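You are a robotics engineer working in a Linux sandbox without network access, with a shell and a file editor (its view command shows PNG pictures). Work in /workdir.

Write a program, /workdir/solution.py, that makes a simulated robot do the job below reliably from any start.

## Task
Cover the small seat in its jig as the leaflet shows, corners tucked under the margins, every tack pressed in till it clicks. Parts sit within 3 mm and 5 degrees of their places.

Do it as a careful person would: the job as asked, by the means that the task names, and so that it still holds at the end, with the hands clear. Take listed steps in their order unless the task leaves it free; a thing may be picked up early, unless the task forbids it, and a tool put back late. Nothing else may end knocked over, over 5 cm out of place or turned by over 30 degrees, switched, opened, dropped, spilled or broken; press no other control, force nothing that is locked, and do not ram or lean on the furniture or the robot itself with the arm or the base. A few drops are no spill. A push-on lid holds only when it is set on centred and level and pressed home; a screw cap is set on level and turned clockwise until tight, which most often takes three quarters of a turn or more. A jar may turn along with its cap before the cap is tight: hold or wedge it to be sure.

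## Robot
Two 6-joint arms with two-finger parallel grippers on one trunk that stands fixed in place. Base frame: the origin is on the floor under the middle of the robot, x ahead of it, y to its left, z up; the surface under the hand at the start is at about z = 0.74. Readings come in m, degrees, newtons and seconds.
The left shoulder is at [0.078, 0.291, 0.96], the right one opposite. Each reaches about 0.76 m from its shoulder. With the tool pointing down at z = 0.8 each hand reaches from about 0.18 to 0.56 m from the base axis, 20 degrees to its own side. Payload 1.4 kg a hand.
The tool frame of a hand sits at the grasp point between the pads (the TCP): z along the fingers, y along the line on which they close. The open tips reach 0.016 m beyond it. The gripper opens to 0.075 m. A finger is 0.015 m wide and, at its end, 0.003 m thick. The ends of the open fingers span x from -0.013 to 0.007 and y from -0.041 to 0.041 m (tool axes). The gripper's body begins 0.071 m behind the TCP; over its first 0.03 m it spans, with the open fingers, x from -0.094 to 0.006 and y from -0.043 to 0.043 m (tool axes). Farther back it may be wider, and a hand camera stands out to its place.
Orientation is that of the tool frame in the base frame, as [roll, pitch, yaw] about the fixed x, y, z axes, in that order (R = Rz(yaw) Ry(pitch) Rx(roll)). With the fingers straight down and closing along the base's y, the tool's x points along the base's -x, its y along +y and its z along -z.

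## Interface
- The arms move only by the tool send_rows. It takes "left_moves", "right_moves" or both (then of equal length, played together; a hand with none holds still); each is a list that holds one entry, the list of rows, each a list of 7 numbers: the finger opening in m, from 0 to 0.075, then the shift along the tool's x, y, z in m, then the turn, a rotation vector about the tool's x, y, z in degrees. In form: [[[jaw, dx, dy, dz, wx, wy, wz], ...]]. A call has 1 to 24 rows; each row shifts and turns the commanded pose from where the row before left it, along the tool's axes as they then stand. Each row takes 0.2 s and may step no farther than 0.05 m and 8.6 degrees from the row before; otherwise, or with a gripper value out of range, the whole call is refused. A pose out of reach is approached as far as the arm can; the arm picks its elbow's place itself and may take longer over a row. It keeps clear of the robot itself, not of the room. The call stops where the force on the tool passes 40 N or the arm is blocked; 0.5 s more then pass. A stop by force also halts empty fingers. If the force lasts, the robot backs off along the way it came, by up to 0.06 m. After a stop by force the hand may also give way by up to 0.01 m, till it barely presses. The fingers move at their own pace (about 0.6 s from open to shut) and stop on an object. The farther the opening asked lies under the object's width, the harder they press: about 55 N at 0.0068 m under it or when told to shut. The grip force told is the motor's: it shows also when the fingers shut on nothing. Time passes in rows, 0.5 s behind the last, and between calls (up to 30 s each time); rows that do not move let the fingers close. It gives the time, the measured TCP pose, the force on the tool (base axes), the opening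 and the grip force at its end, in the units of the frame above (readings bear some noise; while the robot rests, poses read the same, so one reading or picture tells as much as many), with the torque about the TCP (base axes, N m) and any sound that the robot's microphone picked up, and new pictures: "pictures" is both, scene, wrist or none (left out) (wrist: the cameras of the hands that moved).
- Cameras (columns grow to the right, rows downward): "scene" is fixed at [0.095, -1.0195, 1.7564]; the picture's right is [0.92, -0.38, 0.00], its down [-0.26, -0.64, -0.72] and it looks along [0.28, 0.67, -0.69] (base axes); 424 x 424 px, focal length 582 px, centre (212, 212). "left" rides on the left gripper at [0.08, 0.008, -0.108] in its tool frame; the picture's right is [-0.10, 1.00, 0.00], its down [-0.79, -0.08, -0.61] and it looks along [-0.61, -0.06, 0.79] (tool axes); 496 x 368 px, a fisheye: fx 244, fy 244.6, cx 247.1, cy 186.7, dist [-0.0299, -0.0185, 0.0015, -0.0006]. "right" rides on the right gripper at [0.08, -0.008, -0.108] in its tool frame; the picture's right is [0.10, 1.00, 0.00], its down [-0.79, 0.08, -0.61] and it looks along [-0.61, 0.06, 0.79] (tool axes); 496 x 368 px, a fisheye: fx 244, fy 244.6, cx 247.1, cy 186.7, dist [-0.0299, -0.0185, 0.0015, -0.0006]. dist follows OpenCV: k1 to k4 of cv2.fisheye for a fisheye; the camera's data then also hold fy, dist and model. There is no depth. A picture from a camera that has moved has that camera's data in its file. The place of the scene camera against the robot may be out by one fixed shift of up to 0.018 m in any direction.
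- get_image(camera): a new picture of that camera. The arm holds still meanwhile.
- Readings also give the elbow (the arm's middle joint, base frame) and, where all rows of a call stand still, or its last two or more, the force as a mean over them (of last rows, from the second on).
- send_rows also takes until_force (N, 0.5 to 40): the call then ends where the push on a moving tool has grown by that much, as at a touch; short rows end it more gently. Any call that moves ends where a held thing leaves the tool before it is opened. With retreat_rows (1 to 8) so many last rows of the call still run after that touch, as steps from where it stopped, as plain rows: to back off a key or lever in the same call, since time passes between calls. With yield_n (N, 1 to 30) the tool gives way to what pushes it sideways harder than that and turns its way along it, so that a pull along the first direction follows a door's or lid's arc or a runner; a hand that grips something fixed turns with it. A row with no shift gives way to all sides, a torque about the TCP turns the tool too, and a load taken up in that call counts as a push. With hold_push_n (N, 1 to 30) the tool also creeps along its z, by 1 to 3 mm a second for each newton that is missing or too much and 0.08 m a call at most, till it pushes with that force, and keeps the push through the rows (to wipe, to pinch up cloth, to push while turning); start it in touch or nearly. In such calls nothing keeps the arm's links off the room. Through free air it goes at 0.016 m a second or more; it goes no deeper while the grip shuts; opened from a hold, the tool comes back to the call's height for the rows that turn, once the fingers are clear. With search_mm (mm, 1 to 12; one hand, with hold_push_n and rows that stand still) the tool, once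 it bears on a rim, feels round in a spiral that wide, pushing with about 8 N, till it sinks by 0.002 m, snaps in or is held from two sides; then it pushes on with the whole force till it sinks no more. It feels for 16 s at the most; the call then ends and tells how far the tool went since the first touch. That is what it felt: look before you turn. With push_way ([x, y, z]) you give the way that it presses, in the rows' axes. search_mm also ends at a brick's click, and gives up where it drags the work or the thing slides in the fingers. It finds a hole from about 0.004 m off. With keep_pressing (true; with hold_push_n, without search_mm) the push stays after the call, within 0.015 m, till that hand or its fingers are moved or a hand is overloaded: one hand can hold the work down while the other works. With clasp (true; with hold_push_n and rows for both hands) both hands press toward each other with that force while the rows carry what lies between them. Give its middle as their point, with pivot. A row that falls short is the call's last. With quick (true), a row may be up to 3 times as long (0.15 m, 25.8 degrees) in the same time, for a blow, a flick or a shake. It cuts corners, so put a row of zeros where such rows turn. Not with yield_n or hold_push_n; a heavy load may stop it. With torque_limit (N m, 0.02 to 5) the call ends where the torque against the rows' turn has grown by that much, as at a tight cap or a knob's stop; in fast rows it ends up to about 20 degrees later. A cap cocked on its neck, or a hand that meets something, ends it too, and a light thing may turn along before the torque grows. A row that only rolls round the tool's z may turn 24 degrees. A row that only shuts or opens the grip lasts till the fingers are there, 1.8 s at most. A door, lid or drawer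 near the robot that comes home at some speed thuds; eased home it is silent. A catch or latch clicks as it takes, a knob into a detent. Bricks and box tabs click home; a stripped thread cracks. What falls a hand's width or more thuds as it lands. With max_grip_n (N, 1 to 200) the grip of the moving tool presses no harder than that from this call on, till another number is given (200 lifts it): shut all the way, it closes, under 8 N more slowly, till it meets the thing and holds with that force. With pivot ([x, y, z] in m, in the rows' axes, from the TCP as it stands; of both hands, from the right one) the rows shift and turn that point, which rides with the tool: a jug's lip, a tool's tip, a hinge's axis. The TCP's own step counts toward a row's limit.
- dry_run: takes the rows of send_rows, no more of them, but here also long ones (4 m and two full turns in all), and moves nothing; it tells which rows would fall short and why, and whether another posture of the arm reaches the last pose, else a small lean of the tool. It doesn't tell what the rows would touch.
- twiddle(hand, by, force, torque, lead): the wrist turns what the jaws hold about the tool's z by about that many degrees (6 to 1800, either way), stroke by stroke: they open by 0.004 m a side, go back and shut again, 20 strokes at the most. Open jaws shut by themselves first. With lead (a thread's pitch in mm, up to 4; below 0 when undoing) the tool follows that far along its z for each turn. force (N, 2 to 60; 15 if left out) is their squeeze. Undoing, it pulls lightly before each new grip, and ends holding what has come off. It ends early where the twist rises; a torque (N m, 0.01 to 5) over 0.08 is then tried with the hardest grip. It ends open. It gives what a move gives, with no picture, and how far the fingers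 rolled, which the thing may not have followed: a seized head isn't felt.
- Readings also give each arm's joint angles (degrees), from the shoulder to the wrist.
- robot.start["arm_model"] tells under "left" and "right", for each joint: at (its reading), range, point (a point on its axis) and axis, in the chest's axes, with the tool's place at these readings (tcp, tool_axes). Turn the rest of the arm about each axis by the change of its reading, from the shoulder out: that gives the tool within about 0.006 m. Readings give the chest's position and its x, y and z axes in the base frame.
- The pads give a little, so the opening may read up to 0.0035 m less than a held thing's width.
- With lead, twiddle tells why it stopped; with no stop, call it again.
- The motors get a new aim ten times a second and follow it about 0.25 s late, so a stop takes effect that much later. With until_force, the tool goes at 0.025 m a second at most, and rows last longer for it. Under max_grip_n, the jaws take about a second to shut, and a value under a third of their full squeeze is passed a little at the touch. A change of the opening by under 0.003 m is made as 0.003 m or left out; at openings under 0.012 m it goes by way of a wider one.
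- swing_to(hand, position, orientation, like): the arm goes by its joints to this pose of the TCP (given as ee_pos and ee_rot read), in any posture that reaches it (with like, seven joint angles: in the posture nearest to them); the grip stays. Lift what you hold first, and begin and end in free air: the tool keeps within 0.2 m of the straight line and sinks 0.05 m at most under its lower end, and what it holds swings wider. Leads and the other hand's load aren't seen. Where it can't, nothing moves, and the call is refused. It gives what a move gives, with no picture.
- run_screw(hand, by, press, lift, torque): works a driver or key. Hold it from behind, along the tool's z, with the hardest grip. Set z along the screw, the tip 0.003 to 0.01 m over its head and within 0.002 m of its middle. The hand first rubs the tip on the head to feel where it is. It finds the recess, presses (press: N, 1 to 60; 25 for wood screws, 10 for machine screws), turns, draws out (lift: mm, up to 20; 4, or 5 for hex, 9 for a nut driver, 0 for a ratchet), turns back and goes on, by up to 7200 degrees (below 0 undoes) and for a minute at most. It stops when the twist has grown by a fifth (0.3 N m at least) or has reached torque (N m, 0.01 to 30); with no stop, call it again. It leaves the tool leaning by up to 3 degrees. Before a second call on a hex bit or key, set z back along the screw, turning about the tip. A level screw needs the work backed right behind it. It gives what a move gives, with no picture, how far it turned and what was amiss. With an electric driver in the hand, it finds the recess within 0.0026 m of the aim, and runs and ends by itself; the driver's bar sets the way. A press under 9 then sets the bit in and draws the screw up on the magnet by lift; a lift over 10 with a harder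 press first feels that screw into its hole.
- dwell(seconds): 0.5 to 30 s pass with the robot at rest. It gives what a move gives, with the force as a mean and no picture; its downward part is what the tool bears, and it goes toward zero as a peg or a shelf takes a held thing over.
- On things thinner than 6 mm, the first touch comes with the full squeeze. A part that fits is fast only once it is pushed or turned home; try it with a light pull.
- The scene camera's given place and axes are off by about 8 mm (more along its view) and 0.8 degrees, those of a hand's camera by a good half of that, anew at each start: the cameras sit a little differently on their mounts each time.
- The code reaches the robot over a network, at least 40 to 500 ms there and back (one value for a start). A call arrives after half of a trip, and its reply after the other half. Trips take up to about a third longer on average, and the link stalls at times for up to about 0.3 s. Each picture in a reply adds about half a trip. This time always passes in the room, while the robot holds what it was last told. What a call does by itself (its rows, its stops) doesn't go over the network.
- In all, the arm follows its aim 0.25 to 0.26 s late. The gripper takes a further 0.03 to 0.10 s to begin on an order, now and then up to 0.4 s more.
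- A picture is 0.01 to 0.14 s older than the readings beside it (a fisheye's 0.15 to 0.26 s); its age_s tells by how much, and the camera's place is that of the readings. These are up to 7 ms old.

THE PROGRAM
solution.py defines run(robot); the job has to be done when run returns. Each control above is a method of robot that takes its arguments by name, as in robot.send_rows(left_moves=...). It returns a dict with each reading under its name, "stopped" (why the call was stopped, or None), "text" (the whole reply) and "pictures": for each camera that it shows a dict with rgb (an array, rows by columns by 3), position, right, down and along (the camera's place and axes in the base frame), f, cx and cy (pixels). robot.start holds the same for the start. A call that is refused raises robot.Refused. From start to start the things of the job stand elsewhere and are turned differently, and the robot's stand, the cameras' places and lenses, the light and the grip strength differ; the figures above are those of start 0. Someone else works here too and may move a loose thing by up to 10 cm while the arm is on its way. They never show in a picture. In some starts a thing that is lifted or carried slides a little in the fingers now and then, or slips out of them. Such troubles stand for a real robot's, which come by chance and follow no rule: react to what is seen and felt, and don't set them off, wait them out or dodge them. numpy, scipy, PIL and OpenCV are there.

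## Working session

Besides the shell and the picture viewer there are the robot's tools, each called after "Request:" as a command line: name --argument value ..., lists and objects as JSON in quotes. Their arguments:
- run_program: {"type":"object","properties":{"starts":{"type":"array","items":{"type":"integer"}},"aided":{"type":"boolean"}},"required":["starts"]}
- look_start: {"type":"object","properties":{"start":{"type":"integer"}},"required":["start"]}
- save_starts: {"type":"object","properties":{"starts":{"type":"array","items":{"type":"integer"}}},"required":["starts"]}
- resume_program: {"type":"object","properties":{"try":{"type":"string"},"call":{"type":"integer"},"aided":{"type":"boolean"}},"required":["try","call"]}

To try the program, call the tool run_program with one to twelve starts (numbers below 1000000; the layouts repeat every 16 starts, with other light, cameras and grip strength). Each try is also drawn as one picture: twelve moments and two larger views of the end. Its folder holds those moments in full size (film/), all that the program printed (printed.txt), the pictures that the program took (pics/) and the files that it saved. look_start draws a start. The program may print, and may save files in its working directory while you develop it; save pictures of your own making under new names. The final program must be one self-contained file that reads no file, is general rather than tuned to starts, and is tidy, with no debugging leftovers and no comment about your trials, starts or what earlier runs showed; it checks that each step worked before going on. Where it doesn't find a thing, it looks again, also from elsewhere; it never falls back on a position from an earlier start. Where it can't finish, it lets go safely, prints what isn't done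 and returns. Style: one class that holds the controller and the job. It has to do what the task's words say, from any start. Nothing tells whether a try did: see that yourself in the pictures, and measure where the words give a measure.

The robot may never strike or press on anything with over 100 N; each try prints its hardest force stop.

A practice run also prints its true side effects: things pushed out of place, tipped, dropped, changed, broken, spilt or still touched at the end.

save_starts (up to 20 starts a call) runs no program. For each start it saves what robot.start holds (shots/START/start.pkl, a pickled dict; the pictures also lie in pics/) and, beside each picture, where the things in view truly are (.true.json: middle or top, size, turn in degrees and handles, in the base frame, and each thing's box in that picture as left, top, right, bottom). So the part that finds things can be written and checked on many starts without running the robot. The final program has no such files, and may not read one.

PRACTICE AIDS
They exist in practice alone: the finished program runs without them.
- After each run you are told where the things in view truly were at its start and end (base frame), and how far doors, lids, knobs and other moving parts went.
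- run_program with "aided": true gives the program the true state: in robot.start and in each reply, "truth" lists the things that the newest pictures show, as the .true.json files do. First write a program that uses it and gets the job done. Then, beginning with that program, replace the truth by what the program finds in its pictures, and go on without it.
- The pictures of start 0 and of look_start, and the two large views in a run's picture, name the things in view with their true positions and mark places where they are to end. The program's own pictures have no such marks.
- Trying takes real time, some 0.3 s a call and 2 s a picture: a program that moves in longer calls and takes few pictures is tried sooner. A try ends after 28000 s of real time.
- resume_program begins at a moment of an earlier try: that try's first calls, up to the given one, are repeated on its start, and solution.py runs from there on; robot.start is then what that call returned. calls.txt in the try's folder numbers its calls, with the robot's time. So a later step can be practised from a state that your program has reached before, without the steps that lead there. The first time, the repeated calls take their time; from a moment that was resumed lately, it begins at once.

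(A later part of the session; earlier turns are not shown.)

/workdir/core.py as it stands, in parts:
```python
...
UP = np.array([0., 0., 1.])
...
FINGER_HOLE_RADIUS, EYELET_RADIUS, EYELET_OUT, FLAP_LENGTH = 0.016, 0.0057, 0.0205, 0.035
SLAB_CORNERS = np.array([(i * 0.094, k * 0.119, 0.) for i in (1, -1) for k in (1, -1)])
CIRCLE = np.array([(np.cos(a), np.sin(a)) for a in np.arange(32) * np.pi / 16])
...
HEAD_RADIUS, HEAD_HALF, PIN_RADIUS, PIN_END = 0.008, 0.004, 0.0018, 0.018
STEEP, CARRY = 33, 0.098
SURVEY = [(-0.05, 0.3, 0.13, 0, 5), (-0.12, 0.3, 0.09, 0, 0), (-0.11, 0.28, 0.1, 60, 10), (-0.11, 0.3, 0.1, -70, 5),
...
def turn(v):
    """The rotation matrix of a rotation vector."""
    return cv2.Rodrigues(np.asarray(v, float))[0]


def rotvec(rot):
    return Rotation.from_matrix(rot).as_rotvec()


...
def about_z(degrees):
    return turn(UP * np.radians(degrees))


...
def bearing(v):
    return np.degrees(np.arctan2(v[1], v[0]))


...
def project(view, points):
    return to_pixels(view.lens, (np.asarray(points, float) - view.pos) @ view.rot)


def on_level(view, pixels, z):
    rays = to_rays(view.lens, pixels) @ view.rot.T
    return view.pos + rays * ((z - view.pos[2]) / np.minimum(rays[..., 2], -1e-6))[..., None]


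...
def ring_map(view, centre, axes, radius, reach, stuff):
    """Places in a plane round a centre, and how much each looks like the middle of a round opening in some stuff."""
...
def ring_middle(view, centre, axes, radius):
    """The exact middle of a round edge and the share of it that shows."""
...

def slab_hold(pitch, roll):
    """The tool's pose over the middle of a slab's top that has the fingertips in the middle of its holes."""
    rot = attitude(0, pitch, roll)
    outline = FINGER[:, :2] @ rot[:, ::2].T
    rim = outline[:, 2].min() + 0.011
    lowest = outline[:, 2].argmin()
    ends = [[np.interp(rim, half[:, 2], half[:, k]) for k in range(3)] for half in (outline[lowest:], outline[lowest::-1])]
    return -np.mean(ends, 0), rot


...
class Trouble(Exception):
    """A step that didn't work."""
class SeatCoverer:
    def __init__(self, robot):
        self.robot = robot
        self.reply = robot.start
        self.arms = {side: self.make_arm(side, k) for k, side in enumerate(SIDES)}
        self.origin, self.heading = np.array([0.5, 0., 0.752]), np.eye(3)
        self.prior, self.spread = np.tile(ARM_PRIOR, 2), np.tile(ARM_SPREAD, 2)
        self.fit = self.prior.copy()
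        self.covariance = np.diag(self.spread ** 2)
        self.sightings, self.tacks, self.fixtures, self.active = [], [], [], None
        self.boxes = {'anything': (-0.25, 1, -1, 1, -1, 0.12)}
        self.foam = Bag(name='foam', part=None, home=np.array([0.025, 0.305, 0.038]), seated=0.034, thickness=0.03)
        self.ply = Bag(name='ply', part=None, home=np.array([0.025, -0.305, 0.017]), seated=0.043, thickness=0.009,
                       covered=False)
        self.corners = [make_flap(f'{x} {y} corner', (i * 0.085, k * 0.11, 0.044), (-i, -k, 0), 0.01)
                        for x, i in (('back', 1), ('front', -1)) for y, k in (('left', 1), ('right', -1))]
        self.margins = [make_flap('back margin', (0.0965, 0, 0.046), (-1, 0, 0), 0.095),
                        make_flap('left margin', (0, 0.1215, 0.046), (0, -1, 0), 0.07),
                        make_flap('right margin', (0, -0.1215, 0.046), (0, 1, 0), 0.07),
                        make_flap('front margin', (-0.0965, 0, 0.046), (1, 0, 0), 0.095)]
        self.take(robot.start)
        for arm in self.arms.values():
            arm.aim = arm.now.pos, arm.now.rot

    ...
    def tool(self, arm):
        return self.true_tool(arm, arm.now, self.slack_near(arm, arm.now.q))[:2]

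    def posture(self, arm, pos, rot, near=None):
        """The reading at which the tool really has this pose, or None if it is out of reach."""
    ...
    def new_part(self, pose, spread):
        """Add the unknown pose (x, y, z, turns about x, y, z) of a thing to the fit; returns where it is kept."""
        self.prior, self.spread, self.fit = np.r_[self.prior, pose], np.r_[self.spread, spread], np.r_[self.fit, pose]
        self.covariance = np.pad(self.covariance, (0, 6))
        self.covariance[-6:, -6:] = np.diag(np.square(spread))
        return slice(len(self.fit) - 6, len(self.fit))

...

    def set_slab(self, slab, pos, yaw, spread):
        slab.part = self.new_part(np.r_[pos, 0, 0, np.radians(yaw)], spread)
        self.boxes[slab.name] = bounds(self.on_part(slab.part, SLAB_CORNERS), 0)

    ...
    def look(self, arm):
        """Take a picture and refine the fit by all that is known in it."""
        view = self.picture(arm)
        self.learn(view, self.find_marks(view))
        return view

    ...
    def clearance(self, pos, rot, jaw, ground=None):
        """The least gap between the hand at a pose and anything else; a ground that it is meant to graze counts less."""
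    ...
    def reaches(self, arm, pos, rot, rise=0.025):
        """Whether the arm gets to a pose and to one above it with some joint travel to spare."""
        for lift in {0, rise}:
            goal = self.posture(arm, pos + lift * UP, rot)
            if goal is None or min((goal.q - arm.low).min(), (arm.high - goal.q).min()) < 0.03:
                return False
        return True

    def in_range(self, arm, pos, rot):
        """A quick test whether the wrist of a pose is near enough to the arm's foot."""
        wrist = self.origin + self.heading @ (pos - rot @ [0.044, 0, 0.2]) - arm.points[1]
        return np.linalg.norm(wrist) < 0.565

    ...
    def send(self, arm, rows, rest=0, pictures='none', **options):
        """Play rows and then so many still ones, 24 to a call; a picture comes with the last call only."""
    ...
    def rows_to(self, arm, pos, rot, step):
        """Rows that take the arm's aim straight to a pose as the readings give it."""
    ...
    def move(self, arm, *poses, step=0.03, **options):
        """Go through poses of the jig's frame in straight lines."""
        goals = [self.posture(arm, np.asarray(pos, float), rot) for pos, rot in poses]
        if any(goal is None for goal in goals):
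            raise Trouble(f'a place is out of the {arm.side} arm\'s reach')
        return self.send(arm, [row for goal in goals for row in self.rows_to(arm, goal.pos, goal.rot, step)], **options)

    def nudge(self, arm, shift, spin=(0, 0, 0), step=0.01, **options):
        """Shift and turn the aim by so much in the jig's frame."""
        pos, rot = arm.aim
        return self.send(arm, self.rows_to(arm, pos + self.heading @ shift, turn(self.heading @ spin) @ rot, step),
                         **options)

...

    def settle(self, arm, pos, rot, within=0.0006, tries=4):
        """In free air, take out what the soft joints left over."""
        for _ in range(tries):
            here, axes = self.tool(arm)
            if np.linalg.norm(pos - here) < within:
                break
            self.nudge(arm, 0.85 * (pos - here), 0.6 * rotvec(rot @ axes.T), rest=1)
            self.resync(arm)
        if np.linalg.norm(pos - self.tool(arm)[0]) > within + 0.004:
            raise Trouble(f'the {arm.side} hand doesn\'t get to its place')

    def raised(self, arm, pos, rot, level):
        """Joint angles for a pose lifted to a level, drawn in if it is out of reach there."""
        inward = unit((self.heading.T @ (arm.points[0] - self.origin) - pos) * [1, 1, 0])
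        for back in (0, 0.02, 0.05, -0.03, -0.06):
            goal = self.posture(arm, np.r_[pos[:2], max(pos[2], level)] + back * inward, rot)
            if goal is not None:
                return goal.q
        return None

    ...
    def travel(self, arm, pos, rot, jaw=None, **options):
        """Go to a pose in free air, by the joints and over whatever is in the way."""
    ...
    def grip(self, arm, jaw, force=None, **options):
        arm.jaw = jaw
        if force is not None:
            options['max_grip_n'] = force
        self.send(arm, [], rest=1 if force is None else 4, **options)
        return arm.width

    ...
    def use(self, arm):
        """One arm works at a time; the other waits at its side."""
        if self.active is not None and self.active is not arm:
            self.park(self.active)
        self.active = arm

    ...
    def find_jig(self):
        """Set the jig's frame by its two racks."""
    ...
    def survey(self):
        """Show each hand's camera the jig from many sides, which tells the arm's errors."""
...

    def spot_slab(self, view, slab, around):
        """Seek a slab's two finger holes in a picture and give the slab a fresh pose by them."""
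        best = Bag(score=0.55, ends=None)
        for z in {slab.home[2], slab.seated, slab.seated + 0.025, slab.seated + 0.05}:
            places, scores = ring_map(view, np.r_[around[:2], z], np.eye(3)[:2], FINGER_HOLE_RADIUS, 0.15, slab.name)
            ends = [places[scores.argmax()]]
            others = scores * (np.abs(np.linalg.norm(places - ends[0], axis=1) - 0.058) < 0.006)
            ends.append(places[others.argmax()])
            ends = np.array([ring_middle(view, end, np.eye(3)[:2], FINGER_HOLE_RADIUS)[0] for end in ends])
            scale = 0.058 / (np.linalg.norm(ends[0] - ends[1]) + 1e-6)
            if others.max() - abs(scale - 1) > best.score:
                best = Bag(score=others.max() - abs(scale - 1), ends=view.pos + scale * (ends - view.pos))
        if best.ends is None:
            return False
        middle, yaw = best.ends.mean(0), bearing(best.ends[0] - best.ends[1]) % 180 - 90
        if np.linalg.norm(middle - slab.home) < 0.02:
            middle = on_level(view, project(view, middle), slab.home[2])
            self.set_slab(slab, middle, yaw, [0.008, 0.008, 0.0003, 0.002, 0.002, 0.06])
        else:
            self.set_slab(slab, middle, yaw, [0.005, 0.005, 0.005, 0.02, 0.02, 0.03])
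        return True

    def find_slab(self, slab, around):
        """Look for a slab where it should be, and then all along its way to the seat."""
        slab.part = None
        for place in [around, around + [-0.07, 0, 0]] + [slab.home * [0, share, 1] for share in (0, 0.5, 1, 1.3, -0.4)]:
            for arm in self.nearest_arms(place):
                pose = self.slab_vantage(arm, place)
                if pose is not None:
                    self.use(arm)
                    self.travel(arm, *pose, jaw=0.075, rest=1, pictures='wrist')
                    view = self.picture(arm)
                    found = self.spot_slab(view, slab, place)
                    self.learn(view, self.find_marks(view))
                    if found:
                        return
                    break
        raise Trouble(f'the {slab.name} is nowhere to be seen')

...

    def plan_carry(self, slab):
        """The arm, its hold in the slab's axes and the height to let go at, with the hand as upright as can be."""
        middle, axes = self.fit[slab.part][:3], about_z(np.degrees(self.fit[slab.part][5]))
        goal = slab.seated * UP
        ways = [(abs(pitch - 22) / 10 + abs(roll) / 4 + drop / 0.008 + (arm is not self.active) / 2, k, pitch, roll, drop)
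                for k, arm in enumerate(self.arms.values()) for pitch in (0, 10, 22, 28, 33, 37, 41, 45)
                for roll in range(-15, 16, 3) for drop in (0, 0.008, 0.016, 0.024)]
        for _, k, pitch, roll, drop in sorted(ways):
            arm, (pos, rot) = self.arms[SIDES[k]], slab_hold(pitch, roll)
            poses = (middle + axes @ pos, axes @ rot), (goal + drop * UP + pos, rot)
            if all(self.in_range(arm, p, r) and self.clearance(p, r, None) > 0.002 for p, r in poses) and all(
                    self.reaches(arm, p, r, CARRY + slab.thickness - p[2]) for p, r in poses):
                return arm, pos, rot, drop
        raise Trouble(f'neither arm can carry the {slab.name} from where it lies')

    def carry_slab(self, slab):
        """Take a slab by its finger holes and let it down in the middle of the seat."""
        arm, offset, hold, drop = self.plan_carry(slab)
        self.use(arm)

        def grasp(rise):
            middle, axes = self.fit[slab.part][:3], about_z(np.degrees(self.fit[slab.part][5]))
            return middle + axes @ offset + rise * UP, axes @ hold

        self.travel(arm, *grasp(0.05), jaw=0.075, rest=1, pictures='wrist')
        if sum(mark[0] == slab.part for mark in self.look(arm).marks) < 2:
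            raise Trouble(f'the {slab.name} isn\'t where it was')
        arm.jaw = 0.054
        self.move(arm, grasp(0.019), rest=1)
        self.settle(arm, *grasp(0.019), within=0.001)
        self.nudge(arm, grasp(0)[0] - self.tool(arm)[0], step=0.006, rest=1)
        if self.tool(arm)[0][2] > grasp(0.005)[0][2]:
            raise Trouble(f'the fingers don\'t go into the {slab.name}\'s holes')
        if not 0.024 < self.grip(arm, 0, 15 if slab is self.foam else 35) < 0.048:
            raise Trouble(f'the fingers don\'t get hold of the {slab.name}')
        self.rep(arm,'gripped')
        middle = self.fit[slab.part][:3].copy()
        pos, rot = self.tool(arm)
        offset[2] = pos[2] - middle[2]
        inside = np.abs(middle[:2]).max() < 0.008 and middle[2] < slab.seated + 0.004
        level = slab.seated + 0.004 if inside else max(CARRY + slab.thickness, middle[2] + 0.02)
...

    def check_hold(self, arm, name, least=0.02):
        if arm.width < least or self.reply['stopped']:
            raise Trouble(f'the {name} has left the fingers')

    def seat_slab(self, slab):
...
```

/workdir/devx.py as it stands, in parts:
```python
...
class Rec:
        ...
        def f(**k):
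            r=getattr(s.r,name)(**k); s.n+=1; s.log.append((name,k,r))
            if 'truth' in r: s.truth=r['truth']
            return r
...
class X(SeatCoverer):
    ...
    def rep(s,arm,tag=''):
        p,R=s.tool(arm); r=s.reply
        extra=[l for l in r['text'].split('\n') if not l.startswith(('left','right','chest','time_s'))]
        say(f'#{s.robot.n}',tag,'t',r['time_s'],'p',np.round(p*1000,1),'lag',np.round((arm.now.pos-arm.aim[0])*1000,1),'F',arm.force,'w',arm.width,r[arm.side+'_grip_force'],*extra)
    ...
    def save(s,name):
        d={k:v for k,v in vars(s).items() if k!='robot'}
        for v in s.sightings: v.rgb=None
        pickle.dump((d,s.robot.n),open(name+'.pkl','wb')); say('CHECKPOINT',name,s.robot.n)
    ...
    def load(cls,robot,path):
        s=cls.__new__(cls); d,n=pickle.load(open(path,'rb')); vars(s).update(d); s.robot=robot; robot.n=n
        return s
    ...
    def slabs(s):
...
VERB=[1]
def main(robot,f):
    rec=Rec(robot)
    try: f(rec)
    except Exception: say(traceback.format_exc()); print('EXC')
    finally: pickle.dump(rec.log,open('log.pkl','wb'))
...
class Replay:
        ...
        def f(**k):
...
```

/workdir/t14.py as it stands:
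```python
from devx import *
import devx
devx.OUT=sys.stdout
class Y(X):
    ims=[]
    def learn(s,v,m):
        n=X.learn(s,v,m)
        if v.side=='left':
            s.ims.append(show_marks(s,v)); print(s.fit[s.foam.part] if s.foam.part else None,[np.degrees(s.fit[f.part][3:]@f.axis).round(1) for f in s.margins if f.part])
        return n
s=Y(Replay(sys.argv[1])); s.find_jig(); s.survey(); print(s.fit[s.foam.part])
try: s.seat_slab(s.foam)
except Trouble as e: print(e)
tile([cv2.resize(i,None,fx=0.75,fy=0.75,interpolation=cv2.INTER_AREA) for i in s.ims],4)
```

```bash
cd /workdir && python3 - <<'E'
s=open('core.py').read()
a=s.index('    def settle(self'); b=s.index('    def raised(self')
s=s[:a]+'''    def ease(self, arm, shift, spin=(0, 0, 0), rows=2, swirl=0., **options):
        """Shift and turn the aim with a dying quiver, which keeps the joints from sticking; maybe circling on the way."""
        (pos, rot), shift, spin = arm.aim, self.heading @ shift, self.heading @ spin
        quivering = []
        for k in range(1, rows + 8):
            share, size = min(k / rows, 1), min((rows + 7 - k) / 8, 1)
            circle = swirl * np.array([np.cos(k * 1.3), np.sin(k * 1.3), 0]) * (k < rows)
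            quivering += self.rows_to(arm, pos + share * shift + circle,
                                      turn(share * spin) @ rot @ turn((-1) ** k * size * QUIVER), 0.045)
        return self.send(arm, quivering, **options)

    def settle(self, arm, pos, rot, within=0.0007, rows=2):
        """Go to a near pose in free air and take out what the soft joints leave over."""
        goal = self.posture(arm, pos, rot)
        if goal is None:
            raise Trouble(f'a place is out of the {arm.side} arm\\'s reach')
        self.ease(arm, self.heading.T @ (goal.pos - arm.aim[0]), self.heading.T @ rotvec(goal.rot @ arm.aim[1].T), rows)
        for _ in range(3):
            here, axes = self.tool(arm)
            if self.reply['stopped'] or np.linalg.norm((pos - here) * [1, 1, 0.3]) < within:
                break
            self.ease(arm, 0.9 * (pos - here), 0.8 * rotvec(rot @ axes.T))
        if np.linalg.norm((pos - self.tool(arm)[0]) * [1, 1, 0.5]) > 0.004:
            raise Trouble(f'the {arm.side} hand doesn\\'t get to its place')

'''+s[b:]
s=s.replace('''SLACK = ''','''QUIVER = np.radians([1.8, 2.4, 1.2])
SLACK = ''',1)
s=s.replace("def slab_hold(pitch, roll):","def slab_hold(pitch, roll, depth):").replace("rim = outline[:, 2].min() + 0.011","rim = outline[:, 2].min() + depth")
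s=s.replace("seated=0.034, thickness=0.03)","seated=0.034, thickness=0.03,\n                        depth=0.016, squeeze=12, drop=0.016)")
s=s.replace("covered=False)","depth=0.012, squeeze=35, drop=0., covered=False)")
a=s.index('    def spot_slab(self'); b=s.index('    def find_slab(self')
s=s[:a]+'''    def spot_slab(self, view, slab, around):
        """Seek a slab's two finger holes in a picture and give the slab a fresh pose by them."""
        best = Bag(score=1.1, ends=None)
        for z in {slab.home[2], slab.seated, slab.seated + 0.025, slab.seated + 0.05}:
            places, scores = ring_map(view, np.r_[around[:2], z], np.eye(3)[:2], FINGER_HOLE_RADIUS, 0.15, slab.name)
            first = places[scores.argmax()]
            scores = scores * (np.abs(np.linalg.norm(places - first, axis=1) - 0.058) < 0.007)
            rough = np.array([first, places[scores.argmax()]])
            for lean in LEANS if scores.max() > 0.5 else ():
                tilt = turn(np.radians(lean))
                rays, middle = rough - view.pos, rough.mean(0) - view.pos
                ends, shares = zip(*(ring_middle(view, view.pos + ray * (middle @ tilt[:, 2]) / (ray @ tilt[:, 2]),
                                                 tilt.T[:2], FINGER_HOLE_RADIUS) for ray in rays))
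                scale = 0.058 / (np.linalg.norm(ends[0] - ends[1]) + 1e-6)
                score = scores.max() + np.mean(shares) - abs(scale - 1) - 0.01 * np.linalg.norm(lean)
                if score > best.score:
                    best = Bag(score=score, ends=view.pos + scale * (ends - view.pos), tilt=tilt, level=not any(lean))
        if best.ends is None:
            return False
        middle, rot = best.ends.mean(0), best.tilt @ about_z(bearing(best.ends[0] - best.ends[1]) % 180 - 90)
        if best.level and np.linalg.norm(middle - slab.home) < 0.02:
            self.set_slab(slab, on_level(view, project(view, middle), slab.home[2]), rot,
                          [0.008, 0.008, 0.0003, 0.002, 0.002, 0.06])
        else:
            self.set_slab(slab, middle, rot, [0.005, 0.005, 0.005, 0.03, 0.03, 0.03])
        return True

'''+s[b:]
s=s.replace('''    def set_slab(self, slab, pos, yaw, spread):
        slab.part = self.new_part(np.r_[pos, 0, 0, np.radians(yaw)], spread)''','''    def set_slab(self, slab, pos, rot, spread):
        slab.part = self.new_part(np.r_[pos, rotvec(rot)], spread)''')
s=s.replace('''SLAB_CORNERS = ''','''LEANS = [(0, 0, 0)] + [(0, k, 0) for k in (-21, -14, -7, 7, 14, 21)] + [(k, 0, 0) for k in (-16, -8, 8, 16)]
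SLAB_CORNERS = ''',1)
a=s.index('    def plan_carry(self'); b=s.index('    def check_hold(self')
s=s[:a]+'''    def plan_carry(self, slab):
        """The arm, its hold in the slab's axes and the height to let go at, with the hand as upright as can be."""
        middle, axes = self.fit[slab.part][:3], turn(self.fit[slab.part][3:])
        ways = [(abs(pitch - 22) / 10 + abs(roll) / 6 + more / 0.008 + (arm is not self.active) / 2, arm.side, pitch, roll, more)
                for arm in self.arms.values() for pitch in (0, 10, 22, 28, 33, 37, 41, 45)
                for roll in range(-12, 13, 3) for more in (0, 0.008)]
        for _, side, pitch, roll, more in sorted(ways):
            arm, (pos, rot) = self.arms[side], slab_hold(pitch, roll, slab.depth)
            poses = (middle + axes @ pos, axes @ rot), ((slab.seated + slab.drop + more) * UP + pos, rot)
            if all(self.in_range(arm, p, r) and self.clearance(p, r, None) > 0.002 for p, r in poses) and all(
                    self.reaches(arm, p, r, CARRY + slab.thickness - p[2]) for p, r in poses):
                return arm, pos, rot, slab.seated + slab.drop + more
        raise Trouble(f'neither arm can carry the {slab.name} from where it lies')

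    def carry_slab(self, slab):
        """Take a slab by its finger holes and let it down in the middle of the seat."""
        arm, offset, hold, release = self.plan_carry(slab)
        self.use(arm)
        self.rep(arm,'plan %s %s %s'%(arm.side,np.degrees(np.arcsin(hold[:2,2])),release))

        def grasp(rise):
            axes = turn(self.fit[slab.part][3:])
            return self.fit[slab.part][:3] + axes @ (offset + rise * UP), axes @ hold

        self.travel(arm, *grasp(0.055), jaw=0.075, rest=1, pictures='wrist')
        if sum(mark[0] == slab.part for mark in self.look(arm).marks) < 2:
            raise Trouble(f'the {slab.name} isn\\'t where it was')
        arm.jaw = 0.054
        self.settle(arm, *grasp(slab.depth + 0.007), within=0.001, rows=4)
        self.ease(arm, grasp(0)[0] - self.tool(arm)[0], rows=4)
        if self.tool(arm)[0][2] > grasp(0.005)[0][2]:
            raise Trouble(f'the fingers don\\'t go into the {slab.name}\\'s holes')
        if not 0.024 < self.grip(arm, 0, slab.squeeze) < 0.05:
            raise Trouble(f'the fingers don\\'t get hold of the {slab.name}')
        self.rep(arm,'gripped')
        middle = self.fit[slab.part][:3].copy()
        pos, rot = self.tool(arm)
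        offset[2] += pos[2] - grasp(0)[0][2]
        inside = np.abs(middle[:2]).max() < 0.005 and middle[2] < slab.seated + 0.004
        level = release + 0.002 if inside else max(CARRY + slab.thickness, middle[2] + 0.02)
        slab.part = None
        self.boxes.pop(slab.name)
        if not inside:
            self.move(arm, (np.r_[pos[:2], level + offset[2]], rot), step=0.015, pictures='wrist')
            self.check_hold(arm, slab.name)
            self.rep(arm,'lifted'); self.slabs()
            self.move(arm, (level * UP + offset, hold), step=0.025, rest=1, pictures='wrist')
            self.check_hold(arm, slab.name)
            self.rep(arm,'over'); self.slabs()
            level = RIM + slab.thickness + 0.006
        self.settle(arm, level * UP + offset, hold, rows=6)
        self.check_hold(arm, slab.name)
        self.send(arm,[],rest=1,pictures='wrist'); self.rep(arm,'above'); self.slabs()
        self.ease(arm, release * UP + offset - self.tool(arm)[0], rows=3 if inside else 12, swirl=0 if inside else 0.0015,pictures='wrist')
        self.rep(arm,'down'); self.slabs()
        self.grip(arm, 0.053)
        self.nudge(arm, 0.04 * UP)

'''+s[b:]
s=s.replace("STEEP, CARRY = 33, 0.098","STEEP, CARRY, RIM = 33, 0.098, 0.046")
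open('core.py','w').write(s)
d=open('devx.py').read()
d=d.replace("        return s\n","        s.refresh(); return s\n    def refresh(s):\n        f=SeatCoverer.__new__(SeatCoverer); f.robot=Bag(start=pickle.load(open('/workdir/runs/015_start0/log.pkl','rb'))[0][2]); SeatCoverer.__init__(f,f.robot)\n        for k,v in vars(f).items():\n            if not hasattr(s,k): setattr(s,k,v)\n        for n in ('foam','ply'):\n            for k,v in vars(getattr(f,n)).items():\n                if k not in ('part','covered'): setattr(getattr(s,n),k,v)\n        for n,a in f.arms.items():\n            for k,v in vars(a).items():\n                if not hasattr(s.arms[n],k): setattr(s.arms[n],k,v)\n",1)
open('devx.py','w').write(d)
E
cat > solution.py <<'E'
import sys; sys.path.insert(0,'/workdir')
from devx import *
def job(r):
    s=X(r); s.find_jig(); VERB[0]=0
    s.survey(); VERB[0]=1
    s.save('surveyed')
    s.seat_slab(s.foam); s.foam.part=None; s.save('foam')
    s.seat_slab(s.ply); s.save('ply')
def run(robot): main(robot,job)
E
cat > so.sh <<'E'
#!/bin/bash
# show out.txt of runs from a checkpoint on
for d in runs/$1_start*; do echo "== $d"; sed -n "/CHECKPOINT ${2:-surveyed}/,\$p" $d/out.txt | grep -v '^  File\|^    [a-z~^]\|^Trace\|^ *[~^]*$' | cut -c1-${3:-200}; done
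E
chmod +x so.sh; python3 t14.py 015_start4 2>&1 | tail -3
```

```text
#26 plan right [45.      6.3508] 0.05 t 87.1 p [-239.  -325.5  247.8] lag [ 1.  -0.1 -0.2] F [ 0.397  -0.1113  0.2   ] w 0.0751 0.0
   look right 4 4 jump [-2.6  2.6  0. ]
the fingers don't go into the foam's holes
```

Request:
run_program --starts '[0,1,4]' --aided true

```text
start 0: the program ran to its end; ended at 161 s after 56 calls; force stops 0; side effects: none; picture: runs/018_start0/film.png
truly, at the start (base frame, m): firm foam slab middle [0.535, 0.225, 0.775], turned -90.0 degrees; drilled seat ply middle [0.535, -0.385, 0.765], turned -90.0 degrees; press tack middle [0.369, 0.065, 0.76], turned 102.0 degrees; press tack middle [0.4, 0.233, 0.76], turned 176.0 degrees; press tack middle [0.331, 0.334, 0.76], turned -90.0 degrees; press tack middle [0.453, 0.385, 0.748], turned 67.0 degrees; press tack middle [0.41, 0.267, 0.76], turned 49.0 degrees; press tack middle [0.34, -0.099, 0.76], turned -162.0 degrees; press tack middle [0.287, -0.024, 0.751], turned 170.0 degrees; press tack middle [0.334, -0.478, 0.76], turned 177.0 degrees; press tack middle [0.323, -0.291, 0.76], turned -22.0 degrees; press tack middle [0.315, -0.232, 0.76], turned -87.0 degrees; front linen margin middle [0.403, -0.08, 0.812], turned to -35.1 degrees (shut -60.0, open 93.0); front right linen corner middle [0.418, -0.197, 0.811], turned to -35.1 degrees (shut -60.0, open 93.0); front left linen corner middle [0.418, 0.037, 0.811], turned to -35.1 degrees (shut -60.0, open 93.0); right linen margin middle [0.51, -0.211, 0.812], turned to -35.1 degrees (shut -60.0, open 93.0)
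truly, at the end (base frame, m): firm foam slab middle [0.511, -0.079, 0.771], turned -90.0 degrees; drilled seat ply middle [0.51, -0.079, 0.79], turned -90.0 degrees; press tack middle [0.372, 0.065, 0.76], turned 15.0 degrees; press tack middle [0.4, 0.229, 0.76], turned -97.0 degrees; press tack middle [0.335, 0.334, 0.76], turned -3.0 degrees; press tack middle [0.453, 0.385, 0.748], turned 67.0 degrees; press tack middle [0.413, 0.265, 0.76], turned -37.0 degrees; press tack middle [0.342, -0.102, 0.76], turned -75.0 degrees; press tack middle [0.287, -0.024, 0.751], turned 170.0 degrees; press tack middle [0.334, -0.482, 0.76], turned -97.0 degrees; press tack middle [0.322, -0.295, 0.76], turned -108.0 degrees; press tack middle [0.318, -0.232, 0.76], turned 0.0 degrees; sewn linen cover middle [0.51, -0.079, 0.774], turned -90.0 degrees; front linen margin middle [0.399, -0.079, 0.807], turned to -60.0 degrees (shut -60.0, open 93.0); back linen margin middle [0.617, -0.08, 0.812], turned to -35.4 degrees (shut -60.0, open 93.0); covering jig middle [0.48, -0.08, 0.753], turned -90.0 degrees
truly, parts that move: front linen margin turns from -60 (shut) to 93 (open) degrees: -35.1 at the start, -60 to -35.1 on the way, -60 at the end; front right linen corner turns from -60 (shut) to 93 (open) degrees: -35.1 at the start, -38.6 to -35.1 on the way, -38.6 at the end; front left linen corner turns from -60 (shut) to 93 (open) degrees: -35.1 at the start, -45.8 to -35.1 on the way, -45.8 at the end; right linen margin turns from -60 (shut) to 93 (open) degrees: -35.1 at the start, -35.3 to -35.1 on the way, -35.3 at the end; left linen margin turns from -60 (shut) to 93 (open) degrees: -35.1 at the start, -36.9 to -35.1 on the way, -36.9 at the end; back left linen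 corner turns from -60 (shut) to 93 (open) degrees: -35.1 at the start, -35.3 to -35.1 on the way, -35.3 at the end; yellow air stapler magazine slide slides from 0 (shut) to 110 (open) mm: 0 at the start, 0 to 0 on the way, 0 at the end; back right linen corner turns from -60 (shut) to 93 (open) degrees: -35.1 at the start, -35.6 to -35.1 on the way, -35.6 at the end

start 1: the program ran to its end; ended at 239 s after 85 calls; force stops 0; side effects: none; picture: runs/018_start1/film.png
truly, at the start (base frame, m): firm foam slab middle [0.585, 0.275, 0.775], turned -90.0 degrees; drilled seat ply middle [0.585, -0.335, 0.765], turned -90.0 degrees; press tack middle [0.398, 0.15, 0.76], turned 53.0 degrees; press tack middle [0.336, 0.083, 0.748], turned -107.0 degrees; press tack middle [0.372, 0.002, 0.76], turned 58.0 degrees; press tack middle [0.365, 0.331, 0.76], turned 5.0 degrees; press tack middle [0.419, 0.411, 0.76], turned -2.0 degrees; press tack middle [0.423, -0.077, 0.76], turned -34.0 degrees; press tack middle [0.341, -0.42, 0.748], turned 100.0 degrees; press tack middle [0.377, -0.367, 0.76], turned 12.0 degrees; press tack middle [0.428, -0.175, 0.76], turned -54.0 degrees; press tack middle [0.452, -0.334, 0.76], turned -99.0 degrees; front left linen corner middle [0.468, 0.087, 0.811], turned to -35.1 degrees (shut -60.0, open 93.0); front linen margin middle [0.454, -0.03, 0.812], turned to -35.1 degrees (shut -60.0, open 93.0); left linen margin middle [0.56, 0.101, 0.812], turned to -35.1 degrees (shut -60.0, open 93.0); front right linen corner middle [0.468, -0.147, 0.811], turned to -35.1 degrees (shut -60.0, open 93.0)
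truly, at the end (base frame, m): firm foam slab middle [0.558, -0.029, 0.771], turned -90.0 degrees; drilled seat ply middle [0.56, -0.028, 0.79], turned -89.0 degrees; press tack middle [0.398, 0.15, 0.76], turned 53.0 degrees; press tack middle [0.336, 0.083, 0.748], turned -107.0 degrees; press tack middle [0.372, 0.002, 0.76], turned 58.0 degrees; press tack middle [0.365, 0.331, 0.76], turned 5.0 degrees; press tack middle [0.419, 0.411, 0.76], turned 5.0 degrees; press tack middle [0.423, -0.077, 0.76], turned -34.0 degrees; press tack middle [0.428, -0.175, 0.76], turned -54.0 degrees; front linen margin middle [0.448, -0.03, 0.807], turned to -60.0 degrees (shut -60.0, open 93.0); sewn linen cover middle [0.56, -0.029, 0.774], turned -90.0 degrees; covering jig middle [0.53, -0.03, 0.753], turned -90.0 degrees; front right linen corner middle [0.466, -0.148, 0.809], turned to -43.9 degrees (shut -60.0, open 93.0); right linen margin middle [0.56, -0.165, 0.807], turned to -57.8 degrees (shut -60.0, open 93.0); front left linen corner middle [0.466, 0.088, 0.811], turned to -36.3 degrees (shut -60.0, open 93.0); left linen margin middle [0.559, 0.103, 0.812], turned to -36.3 degrees (shut -60.0, open 93.0)
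truly, parts that move: front left linen corner turns from -60 (shut) to 93 (open) degrees: -35.1 at the start, -36.3 to -35.1 on the way, -36.3 at the end; front linen margin turns from -60 (shut) to 93 (open) degrees: -35.1 at the start, -60 to -35.1 on the way, -60 at the end; left linen margin turns from -60 (shut) to 93 (open) degrees: -35.1 at the start, -36.3 to -35.1 on the way, -36.3 at the end; front right linen corner turns from -60 (shut) to 93 (open) degrees: -35.1 at the start, -43.9 to -35.1 on the way, -43.9 at the end; right linen margin turns from -60 (shut) to 93 (open) degrees: -35.1 at the start, -57.8 to -35.1 on the way, -57.8 at the end; back right linen corner turns from -60 (shut) to 93 (open) degrees: -35.1 at the start, -55.6 to -35.1 on the way, -55.6 at the end; back left linen corner turns from -60 (shut) to 93 (open) degrees: -35.1 at the start, -50.7 to -35.1 on the way, -50.7 at the end; back linen margin turns from -60 (shut) to 93 (open) degrees: -35.1 at the start, -60 to -35.1 on the way, -60 at the end

start 4: the program ran to its end; ended at 107 s after 32 calls; force stops 0; side effects: none; picture: runs/018_start4/film.png
truly, at the start (base frame, m): firm foam slab middle [0.535, 0.125, 0.775], turned -90.0 degrees; drilled seat ply middle [0.535, -0.485, 0.765], turned -90.0 degrees; press tack middle [0.32, -0.176, 0.76], turned -106.0 degrees; press tack middle [0.399, 0.132, 0.76], turned -9.0 degrees; press tack middle [0.289, 0.084, 0.75], turned -172.0 degrees; press tack middle [0.408, 0.06, 0.76], turned 91.0 degrees; press tack middle [0.325, 0.142, 0.76], turned 0.0 degrees; press tack middle [0.306, -0.581, 0.76], turned -5.0 degrees; press tack middle [0.398, -0.58, 0.76], turned 86.0 degrees; press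 tack middle [0.288, -0.302, 0.748], turned -103.0 degrees; press tack middle [0.285, -0.495, 0.751], turned 137.0 degrees; press tack middle [0.369, -0.322, 0.76], turned -56.0 degrees; front left linen corner middle [0.418, -0.063, 0.811], turned to -35.1 degrees (shut -60.0, open 93.0); left linen margin middle [0.51, -0.049, 0.812], turned to -35.1 degrees (shut -60.0, open 93.0); front right linen corner middle [0.418, -0.297, 0.811], turned to -35.1 degrees (shut -60.0, open 93.0); front linen margin middle [0.403, -0.18, 0.812], turned to -35.1 degrees (shut -60.0, open 93.0)
truly, at the end (base frame, m): firm foam slab middle [0.537, 0.123, 0.775], turned -92.0 degrees; drilled seat ply middle [0.535, -0.485, 0.765], turned -90.0 degrees; press tack middle [0.324, -0.177, 0.76], turned -19.0 degrees; press tack middle [0.399, 0.135, 0.76], turned 78.0 degrees; press tack middle [0.289, 0.084, 0.75], turned -177.0 degrees; press tack middle [0.412, 0.06, 0.76], turned 4.0 degrees; press tack middle [0.325, 0.146, 0.76], turned 87.0 degrees; press tack middle [0.306, -0.577, 0.76], turned 82.0 degrees; press tack middle [0.401, -0.58, 0.76], turned 0.0 degrees; press tack middle [0.285, -0.495, 0.751], turned 137.0 degrees; press tack middle [0.372, -0.32, 0.76], turned 31.0 degrees; left linen margin middle [0.51, -0.049, 0.812], turned to -35.1 degrees (shut -60.0, open 93.0); back left linen corner middle [0.602, -0.063, 0.811], turned to -35.2 degrees (shut -60.0, open 93.0); front left linen corner middle [0.418, -0.063, 0.811], turned to -35.2 degrees (shut -60.0, open 93.0); sewn linen cover middle [0.51, -0.18, 0.774], turned -90.0 degrees; back linen margin middle [0.616, -0.18, 0.812], turned to -35.1 degrees (shut -60.0, open 93.0)
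truly, parts that move: front left linen corner turns from -60 (shut) to 93 (open) degrees: -35.1 at the start, -35.2 to -35.1 on the way, -35.2 at the end; left linen margin turns from -60 (shut) to 93 (open) degrees: -35.1 at the start, -35.1 to -35.1 on the way, -35.1 at the end; front right linen corner turns from -60 (shut) to 93 (open) degrees: -35.1 at the start, -35.1 to -35.1 on the way, -35.1 at the end; front linen margin turns from -60 (shut) to 93 (open) degrees: -35.1 at the start, -35.1 to -35.1 on the way, -35.1 at the end; yellow air stapler magazine slide slides from 0 (shut) to 110 (open) mm: 0 at the start, 0 to 0 on the way, 0 at the end; right linen margin turns from -60 (shut) to 93 (open) degrees: -35.1 at the start, -35.1 to -35.1 on the way, -35.1 at the end; yellow air stapler trigger turns from 0 (shut) to 14 (open) degrees: -0 at the start, -0 to -0 on the way, -0 at the end; back right linen corner turns from -60 (shut) to 93 (open) degrees: -35.1 at the start, -35.1 to -35.1 on the way, -35.1 at the end
EXC
```

```bash
cd /workdir && ./so.sh 018
```

```text
== runs/018_start0
CHECKPOINT surveyed 24
#24 found [0.0249 0.3053 0.0378 0.0001 0.     0.0015] t 73.0 p [-28.2  39.8 143.4] lag [1.2 0.2 3.3] F [0.5921 0.6078 0.5   ] w 0.0751 0.2
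      truth [('firm foam', [25.0, 305.0, 23.0], -90.0, 0), ('drilled s', [25.0, -305.0, 13.0], -90.0, 0)] {}
#24 plan left [33.  0.] 0.05 t 73.0 p [-28.2  39.8 143.4] lag [1.2 0.2 3.3] F [0.5921 0.6078 0.5   ] w 0.0751 0.2
   look left 5 5 jump [0.2 0.  0.6]
#28 gripped t 85.2 p [ 20.7 305.4  37.1] lag [ 0.7 -0.  -0.1] F [ 0.0946 -0.6009  0.4   ] w 0.0331 12.5
#29 lifted t 87.3 p [ 18.7 305.7 121.3] lag [-2.   0.3 -6.2] F [-1.1009 -0.0901 -1.5   ] w 0.0331 12.6
      truth [('firm foam', [23.0, 306.0, 107.0], -90.0, 1), ('drilled s', [25.0, -305.0, 13.0], -90.0, 0)] {}
#30 over t 90.9 p [ -3.4   1.2 125.7] lag [ 0.3 -0.3 -1.6] F [-3.8593  4.5349 -0.7   ] w 0.0331 12.0
      truth [('firm foam', [-2.0, 2.0, 112.0], -90.0, 0), ('drilled s', [25.0, -305.0, 13.0], -90.0, 0)] {}
#35 above t 102.5 p [-6.   0.1 81.8] lag [-2.   1.5 -3.7] F [ 0.009  1.    -0.4  ] w 0.0331 11.6
      truth [('firm foam', [-3.0, 1.0, 68.0], -90.0, 0), ('drilled s', [25.0, -305.0, 13.0], -90.0, 0)] {'front margin': -42.2, 'left margin': -36.8}
#36 down t 107.0 p [-4.6 -0.4 49.9] lag [-0.9  1.2 -3. ] F [-0.2991  0.1027 -0.2   ] w 0.0328 11.1
      truth [('firm foam', [-1.0, 1.0, 36.0], -90.0, 1), ('drilled s', [25.0, -305.0, 13.0], -90.0, 0)] {'front margin': -42.2, 'left margin': -36.9}
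   look right 11 11 jump [-0.3  0.2 -0.6]
#41 found [ 0.0008  0.0003  0.0332 -0.0014  0.      0.0006] t 121.8 p [ -5.8   5.7 117.5] lag [-0.9  1.6 -0.6] F [-1.2981  0.2117  0.3   ] w 0.0751 0.0
      truth [('firm foam', [0.0, 1.0, 19.0], -90.0, 0), ('drilled s', [25.0, -305.0, 13.0], -90.0, 0)] {'front margin': -42.2}
CHECKPOINT foam 41
#41 found [ 0.0251 -0.305   0.0169 -0.0011  0.0028 -0.0004] t 121.8 p [ -5.8   5.7 117.5] lag [-0.9  1.6 -0.6] F [-1.2981  0.2117  0.3   ] w 0.0751 0.0
      truth [('firm foam', [0.0, 1.0, 19.0], -90.0, 0), ('drilled s', [25.0, -305.0, 13.0], -90.0, 0)] {'front margin': -42.2}
#41 plan right [22.  0.] 0.043 t 121.8 p [ -5.8   5.7 117.5] lag [-0.9  1.6 -0.6] F [-1.2981  0.2117  0.3   ] w 0.0751 0.0
   look right 14 14 jump [-0.1 -1.  -0.1]
#45 gripped t 134.4 p [  20.  -304.5   21.5] lag [ 0.6  0.2 -0.1] F [ 1.2927 -0.8117  0.6   ] w 0.0284 29.3
#46 lifted t 136.4 p [  12.4 -303.3  100.3] lag [ -7.6   1.7 -11.5] F [-1.59    1.1144 -2.5   ] w 0.0284 28.9
      truth [('firm foam', [0.0, 1.0, 19.0], -90.0, 0), ('drilled s', [17.0, -303.0, 90.0], -90.0, 2)] {'front margin': -42.2}
#47 over t 139.9 p [-11.2   0.1 104.5] lag [-5.7  1.  -7.2] F [-1.5053 -0.5865 -2.5   ] w 0.0284 28.0
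      truth [('firm foam', [0.0, 1.0, 19.0], -90.0, 0), ('drilled s', [-7.0, 1.0, 95.0], -90.0, 1)] {'front margin': -42.2, 'left margin': -36.9}
#52 above t 151.6 p [-6.  -0.5 65.8] lag [-7.1 -2.  -8.7] F [-1.4062 -0.6874 -1.9   ] w 0.0281 31.8
      truth [('firm foam', [-1.0, 1.0, 19.0], -90.0, 0), ('drilled s', [-2.0, 0.0, 56.0], -90.0, 2)] {'front margin': -60.0, 'left margin': -36.9, 'front right corner': -38.5, 'front left corner': -45
#53 down t 156.1 p [-3.9  0.9 49.8] lag [-5.1 -0.9 -6.5] F [-0.7054 -0.5937 -2.    ] w 0.0278 31.0
      truth [('firm foam', [1.0, 1.0, 19.0], -90.0, 0), ('drilled s', [0.0, 1.0, 39.0], -90.0, 0)] {'front margin': -60.0, 'left margin': -36.9, 'front right corner': -38.5, 'front left corner': -45.8
   look right 19 18 jump [-0.1 -0.7  0. ]
#56 found [ 0.0002  0.0007  0.0435 -0.0014  0.0029 -0.0035] t 160.7 p [ -6.1   5.9 127.4] lag [-0.5  0.9 -0.3] F [ 0.2964 -0.4027 -0.8   ] w 0.0748 0.1
      truth [('firm foam', [1.0, 1.0, 19.0], -90.0, 0), ('drilled s', [0.0, 1.0, 38.0], -90.0, 0)] {'front margin': -60.0}
CHECKPOINT ply 56
== runs/018_start1
CHECKPOINT surveyed 24
#24 found [ 0.0248  0.3052  0.038  -0.0001  0.     -0.0035] t 76.2 p [-30.1  40.6 145.1] lag [-0.3  0.3  4.3] F [ 0.0007 -0.1    -0.3   ] w 0.0749 0.1
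      truth [('firm foam', [25.0, 305.0, 23.0], -90.0, 0), ('drilled s', [25.0, -305.0, 13.0], -90.0, 0)] {}
#24 plan left [37.  0.] 0.05 t 76.2 p [-30.1  40.6 145.1] lag [-0.3  0.3  4.3] F [ 0.0007 -0.1    -0.3   ] w 0.0749 0.1
   look left 6 6 jump [-0.4  0.1  0. ]
#30 gripped t 93.2 p [ 21.3 304.7  38.1] lag [ 0.1 -0.3  0.5] F [ 0.1    -0.0014  0.3   ] w 0.0336 11.0
#31 lifted t 95.4 p [ 17.8 305.3 120.7] lag [-3.5 -0.  -7.6] F [ 3.9053  0.3443 -0.8   ] w 0.0307 9.7
      truth [('firm foam', [25.0, 305.0, 104.0], -90.0, 6), ('drilled s', [25.0, -305.0, 13.0], -90.0, 0)] {}
#32 over t 99.0 p [ -6.9   1.1 126.3] lag [-2.7  0.4 -1.8] F [-0.6728  1.9098  0.    ] w 0.0307 9.7
      truth [('firm foam', [-1.0, 0.0, 111.0], -90.0, 7), ('drilled s', [25.0, -305.0, 13.0], -90.0, 0)] {}
#37 above t 111.0 p [-5.1  0.3 81.7] lag [-3.8  1.6 -5.6] F [ 0.3014  0.0957 -1.2   ] w 0.0307 9.3
      truth [('firm foam', [1.0, 0.0, 65.0], -90.0, 6), ('drilled s', [25.0, -305.0, 13.0], -90.0, 0)] {}
#38 down t 115.7 p [-3.5 -1.2 59.1] lag [-2.3  0.8  3.5] F [ 1.4898 -0.7214  1.5   ] w 0.0286 7.7 heard: thud
      truth [('firm foam', [5.0, -1.0, 41.0], -91.0, 14), ('drilled s', [25.0, -305.0, 12.0], -90.0, 0)] {'back margin': -60.0}
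   look right 12 12 jump [-1.9  2.8 -0.6]
#42 found [-0.0008 -0.0001  0.0516  0.0009 -0.2443 -0.0072] t 130.1 p [-30.7  -7.4 133.6] lag [ 0.9 -0.7  2.4] F [5.2452 3.1254 2.1   ] w 0.0749 0.1
      truth [('firm foam', [2.0, -1.0, 38.0], -90.0, 12), ('drilled s', [25.0, -305.0, 13.0], -90.0, 0)] {'back margin': -60.0}
#42 plan right [28.  0.] 0.05 t 130.1 p [-30.7  -7.4 133.6] lag [ 0.9 -0.7  2.4] F [5.2452 3.1254 2.1   ] w 0.0749 0.1
   look right 8 8 jump [-0.2 -0.2 -0.2]
#47 gripped t 144.6 p [-6.3  0.8 50.5] lag [0.3 0.2 0.4] F [0.0086 0.5999 0.3   ] w 0.0322 9.3
#48 lifted t 146.5 p [ -9.   -0.3 118. ] lag [-2.9 -0.9 -9.5] F [-2.4255 -1.7655 -1.9   ] w 0.0322 8.6
      truth [('firm foam', [-1.0, -2.0, 105.0], -90.0, 11), ('drilled s', [25.0, -305.0, 13.0], -90.0, 0)] {'back margin': -60.0}
#49 over t 148.2 p [ -5.5   0.1 129. ] lag [0.2 0.1 1.4] F [ 1.7113  0.7756 -0.5   ] w 0.0322 8.7
      truth [('firm foam', [0.0, 0.0, 115.0], -90.0, 2), ('drilled s', [25.0, -305.0, 13.0], -90.0, 0)] {'back margin': -60.0}
#52 above t 155.1 p [-5.4  0.2 81.7] lag [-1.4 -1.  -1.4] F [-1.4884  0.8213 -1.5   ] w 0.0319 8.6
      truth [('firm foam', [-1.0, -1.0, 67.0], -90.0, 2), ('drilled s', [25.0, -305.0, 13.0], -90.0, 0)] {'back margin': -60.0}
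#53 down t 159.8 p [-6.3 -0.7 46.8] lag [-2.2 -1.5 -4.1] F [-1.4013 -0.08    0.    ] w 0.0319 7.7
      truth [('firm foam', [-2.0, -1.0, 32.0], -90.0, 2), ('drilled s', [25.0, -305.0, 13.0], -90.0, 0)] {'back margin': -60.0}
   look right 14 12 jump [ 0.9 -0.1  0.5]
#56 found [-0.0009 -0.0003  0.0338 -0.0008 -0.      0.0012] t 165.0 p [-29.3  -7.2 130.8] lag [ 0.5  0.7 -1.5] F [ 0.6999 -0.01   -0.4   ] w 0.0749 0.1
      truth [('firm foam', [-2.0, -1.0, 19.0], -90.0, 0), ('drilled s', [25.0, -305.0, 13.0], -90.0, 0)] {'back margin': -60.0}
CHECKPOINT foam 56
#56 found [ 0.0251 -0.3051  0.017  -0.0015  0.0009 -0.0004] t 165.0 p [-29.3  -7.2 130.8] lag [ 0.5  0.7 -1.5] F [ 0.6999 -0.01   -0.4   ] w 0.0749 0.1
      truth [('firm foam', [-2.0, -1.0, 19.0], -90.0, 0), ('drilled s', [25.0, -305.0, 13.0], -90.0, 0)] {'back margin': -60.0}
#56 plan right [28.  0.] 0.043 t 165.0 p [-29.3  -7.2 130.8] lag [ 0.5  0.7 -1.5] F [ 0.6999 -0.01   -0.4   ] w 0.0749 0.1
   look right 10 10 jump [-0.1 -1.6 -0.5]
#60 gripped t 177.4 p [  19.7 -305.    21.2] lag [1.  0.  1.1] F [-1.0985  0.1157 -0.7   ] w 0.0288 32.3
#61 lifted t 179.5 p [  12.  -305.2   97.8] lag [ -7.9  -0.4 -13.2] F [-0.7028 -0.19   -3.8   ] w 0.0286 31.9
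      truth [('firm foam', [-2.0, -1.0, 19.0], -90.0, 0), ('drilled s', [17.0, -304.0, 88.0], -90.0, 2)] {'back right corner': -55.6, 'back margin': -60.0}
#62 over t 183.3 p [-11.   -3.  103.3] lag [-5.5 -2.5 -7.8] F [-7.7578 -3.9896 -2.2   ] w 0.0286 32.2
      truth [('firm foam', [-2.0, -1.0, 19.0], -90.0, 0), ('drilled s', [-6.0, -3.0, 94.0], -90.0, 2)] {'back margin': -60.0}
#67 above t 195.4 p [-6.5  0.6 65.1] lag [ -6.4  -3.5 -11.6] F [ 1.0042  0.2857 -2.1   ] w 0.0281 29.8
      truth [('firm foam', [-2.0, -1.0, 19.0], -90.0, 0), ('drilled s', [-1.0, 1.0, 55.0], -90.0, 1)] {'front margin': -60.0, 'back margin': -60.0, 'left margin': -36.1, 'right margin': -57.4, 'front 
#68 down t 200.0 p [-5.5  1.5 54.3] lag [-6.2 -1.6 -4.5] F [-0.6156 -1.0913 -0.7   ] w 0.0271 28.8
      truth [('firm foam', [-1.0, 1.0, 19.0], -90.0, 0), ('drilled s', [0.0, 2.0, 43.0], -90.0, 3)] {'front margin': -60.0, 'back margin': -60.0, 'left margin': -36.1, 'right margin': -57.6, 'front le
   look right 21 20 jump [0.4 0.1 0.8]
#71 found [ 0.0011  0.0013  0.0442 -0.0016 -0.0021  0.0028] t 204.9 p [-29.5  -7.5 140.5] lag [ 0.8  0.  -1.2] F [0.5171 1.1927 0.4   ] w 0.0749 0.1
      truth [('firm foam', [-1.0, 1.0, 19.0], -90.0, 0), ('drilled s', [1.0, 2.0, 38.0], -90.0, 0)] {'front margin': -60.0, 'front right corner': -43.7, 'right margin': -57.6, 'front left corner': -36
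#71 plan right [28.  0.] 0.043 t 204.9 p [-29.5  -7.5 140.5] lag [ 0.8  0.  -1.2] F [0.5171 1.1927 0.4   ] w 0.0749 0.1
   look right 13 13 jump [ 1.5 -1.   0.7]
#76 gripped t 218.4 p [-4.2  1.7 49. ] lag [ 0.7 -0.4  0.9] F [-0.8099 -0.6885 -0.1   ] w 0.0278 28.8
#81 above t 230.3 p [-5.6  0.5 51.4] lag [-1.9  2.3  4.1] F [-0.3085 -0.5957  0.3   ] w 0.0262 27.5
      truth [('firm foam', [-2.0, 1.0, 19.0], -90.0, 0), ('drilled s', [0.0, 2.0, 38.0], -90.0, 0)] {'front margin': -60.0, 'back margin': -60.0, 'left margin': -36.2, 'right margin': -57.8, 'front le
#82 down t 233.2 p [-5.7  0.9 50.3] lag [-1.9  3.5  6.6] F [-6.8422 -2.9026  1.7   ] w 0.0254 28.8
      truth [('firm foam', [-2.0, 1.0, 18.0], -90.0, 0), ('drilled s', [0.0, 2.0, 36.0], -89.0, 0)] {'front margin': -60.0, 'back margin': -60.0, 'left margin': -36.3, 'right margin': -57.8, 'front le
   look right 22 20 jump [0.7 0.2 1.2]
#85 found [ 0.0009  0.0007  0.0448 -0.0025 -0.0012  0.0093] t 238.5 p [-30.7  -6.9 141.3] lag [-0.7  0.4 -0.7] F [-3.4296 -2.0512 -1.    ] w 0.0749 0.0
      truth [('firm foam', [-2.0, 1.0, 19.0], -90.0, 0), ('drilled s', [0.0, 2.0, 38.0], -89.0, 0)] {'front margin': -60.0, 'front right corner': -43.9, 'right margin': -57.8, 'front left corner': -36
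CHECKPOINT ply 85
== runs/018_start4
CHECKPOINT surveyed 24
#24 found [0.0247 0.3053 0.0378 0.0001 0.     0.002 ] t 79.3 p [-31.3  40.6 142.1] lag [-1.3  1.1  2.3] F [-0.1062  1.9972 -0.4   ] w 0.0751 0.0
      truth [('firm foam', [25.0, 305.0, 23.0], -90.0, 0), ('drilled s', [25.0, -305.0, 13.0], -90.0, 0)] {}
#26 plan right [45.      6.3508] 0.05 t 87.0 p [-239.9 -326.4  248.4] lag [-0.1 -0.7  0.3] F [ 0.0918 -0.3026 -1.1   ] w 0.0751 0.0
   look right 4 4 jump [-3.1  2.5 -1. ]
#31 gripped t 103.8 p [ 21.5 306.1  39.3] lag [0.4 0.7 3.7] F [0.5272 0.9859 2.1   ] w 0.0337 8.7
core.Trouble: the foam has left the fingers
```

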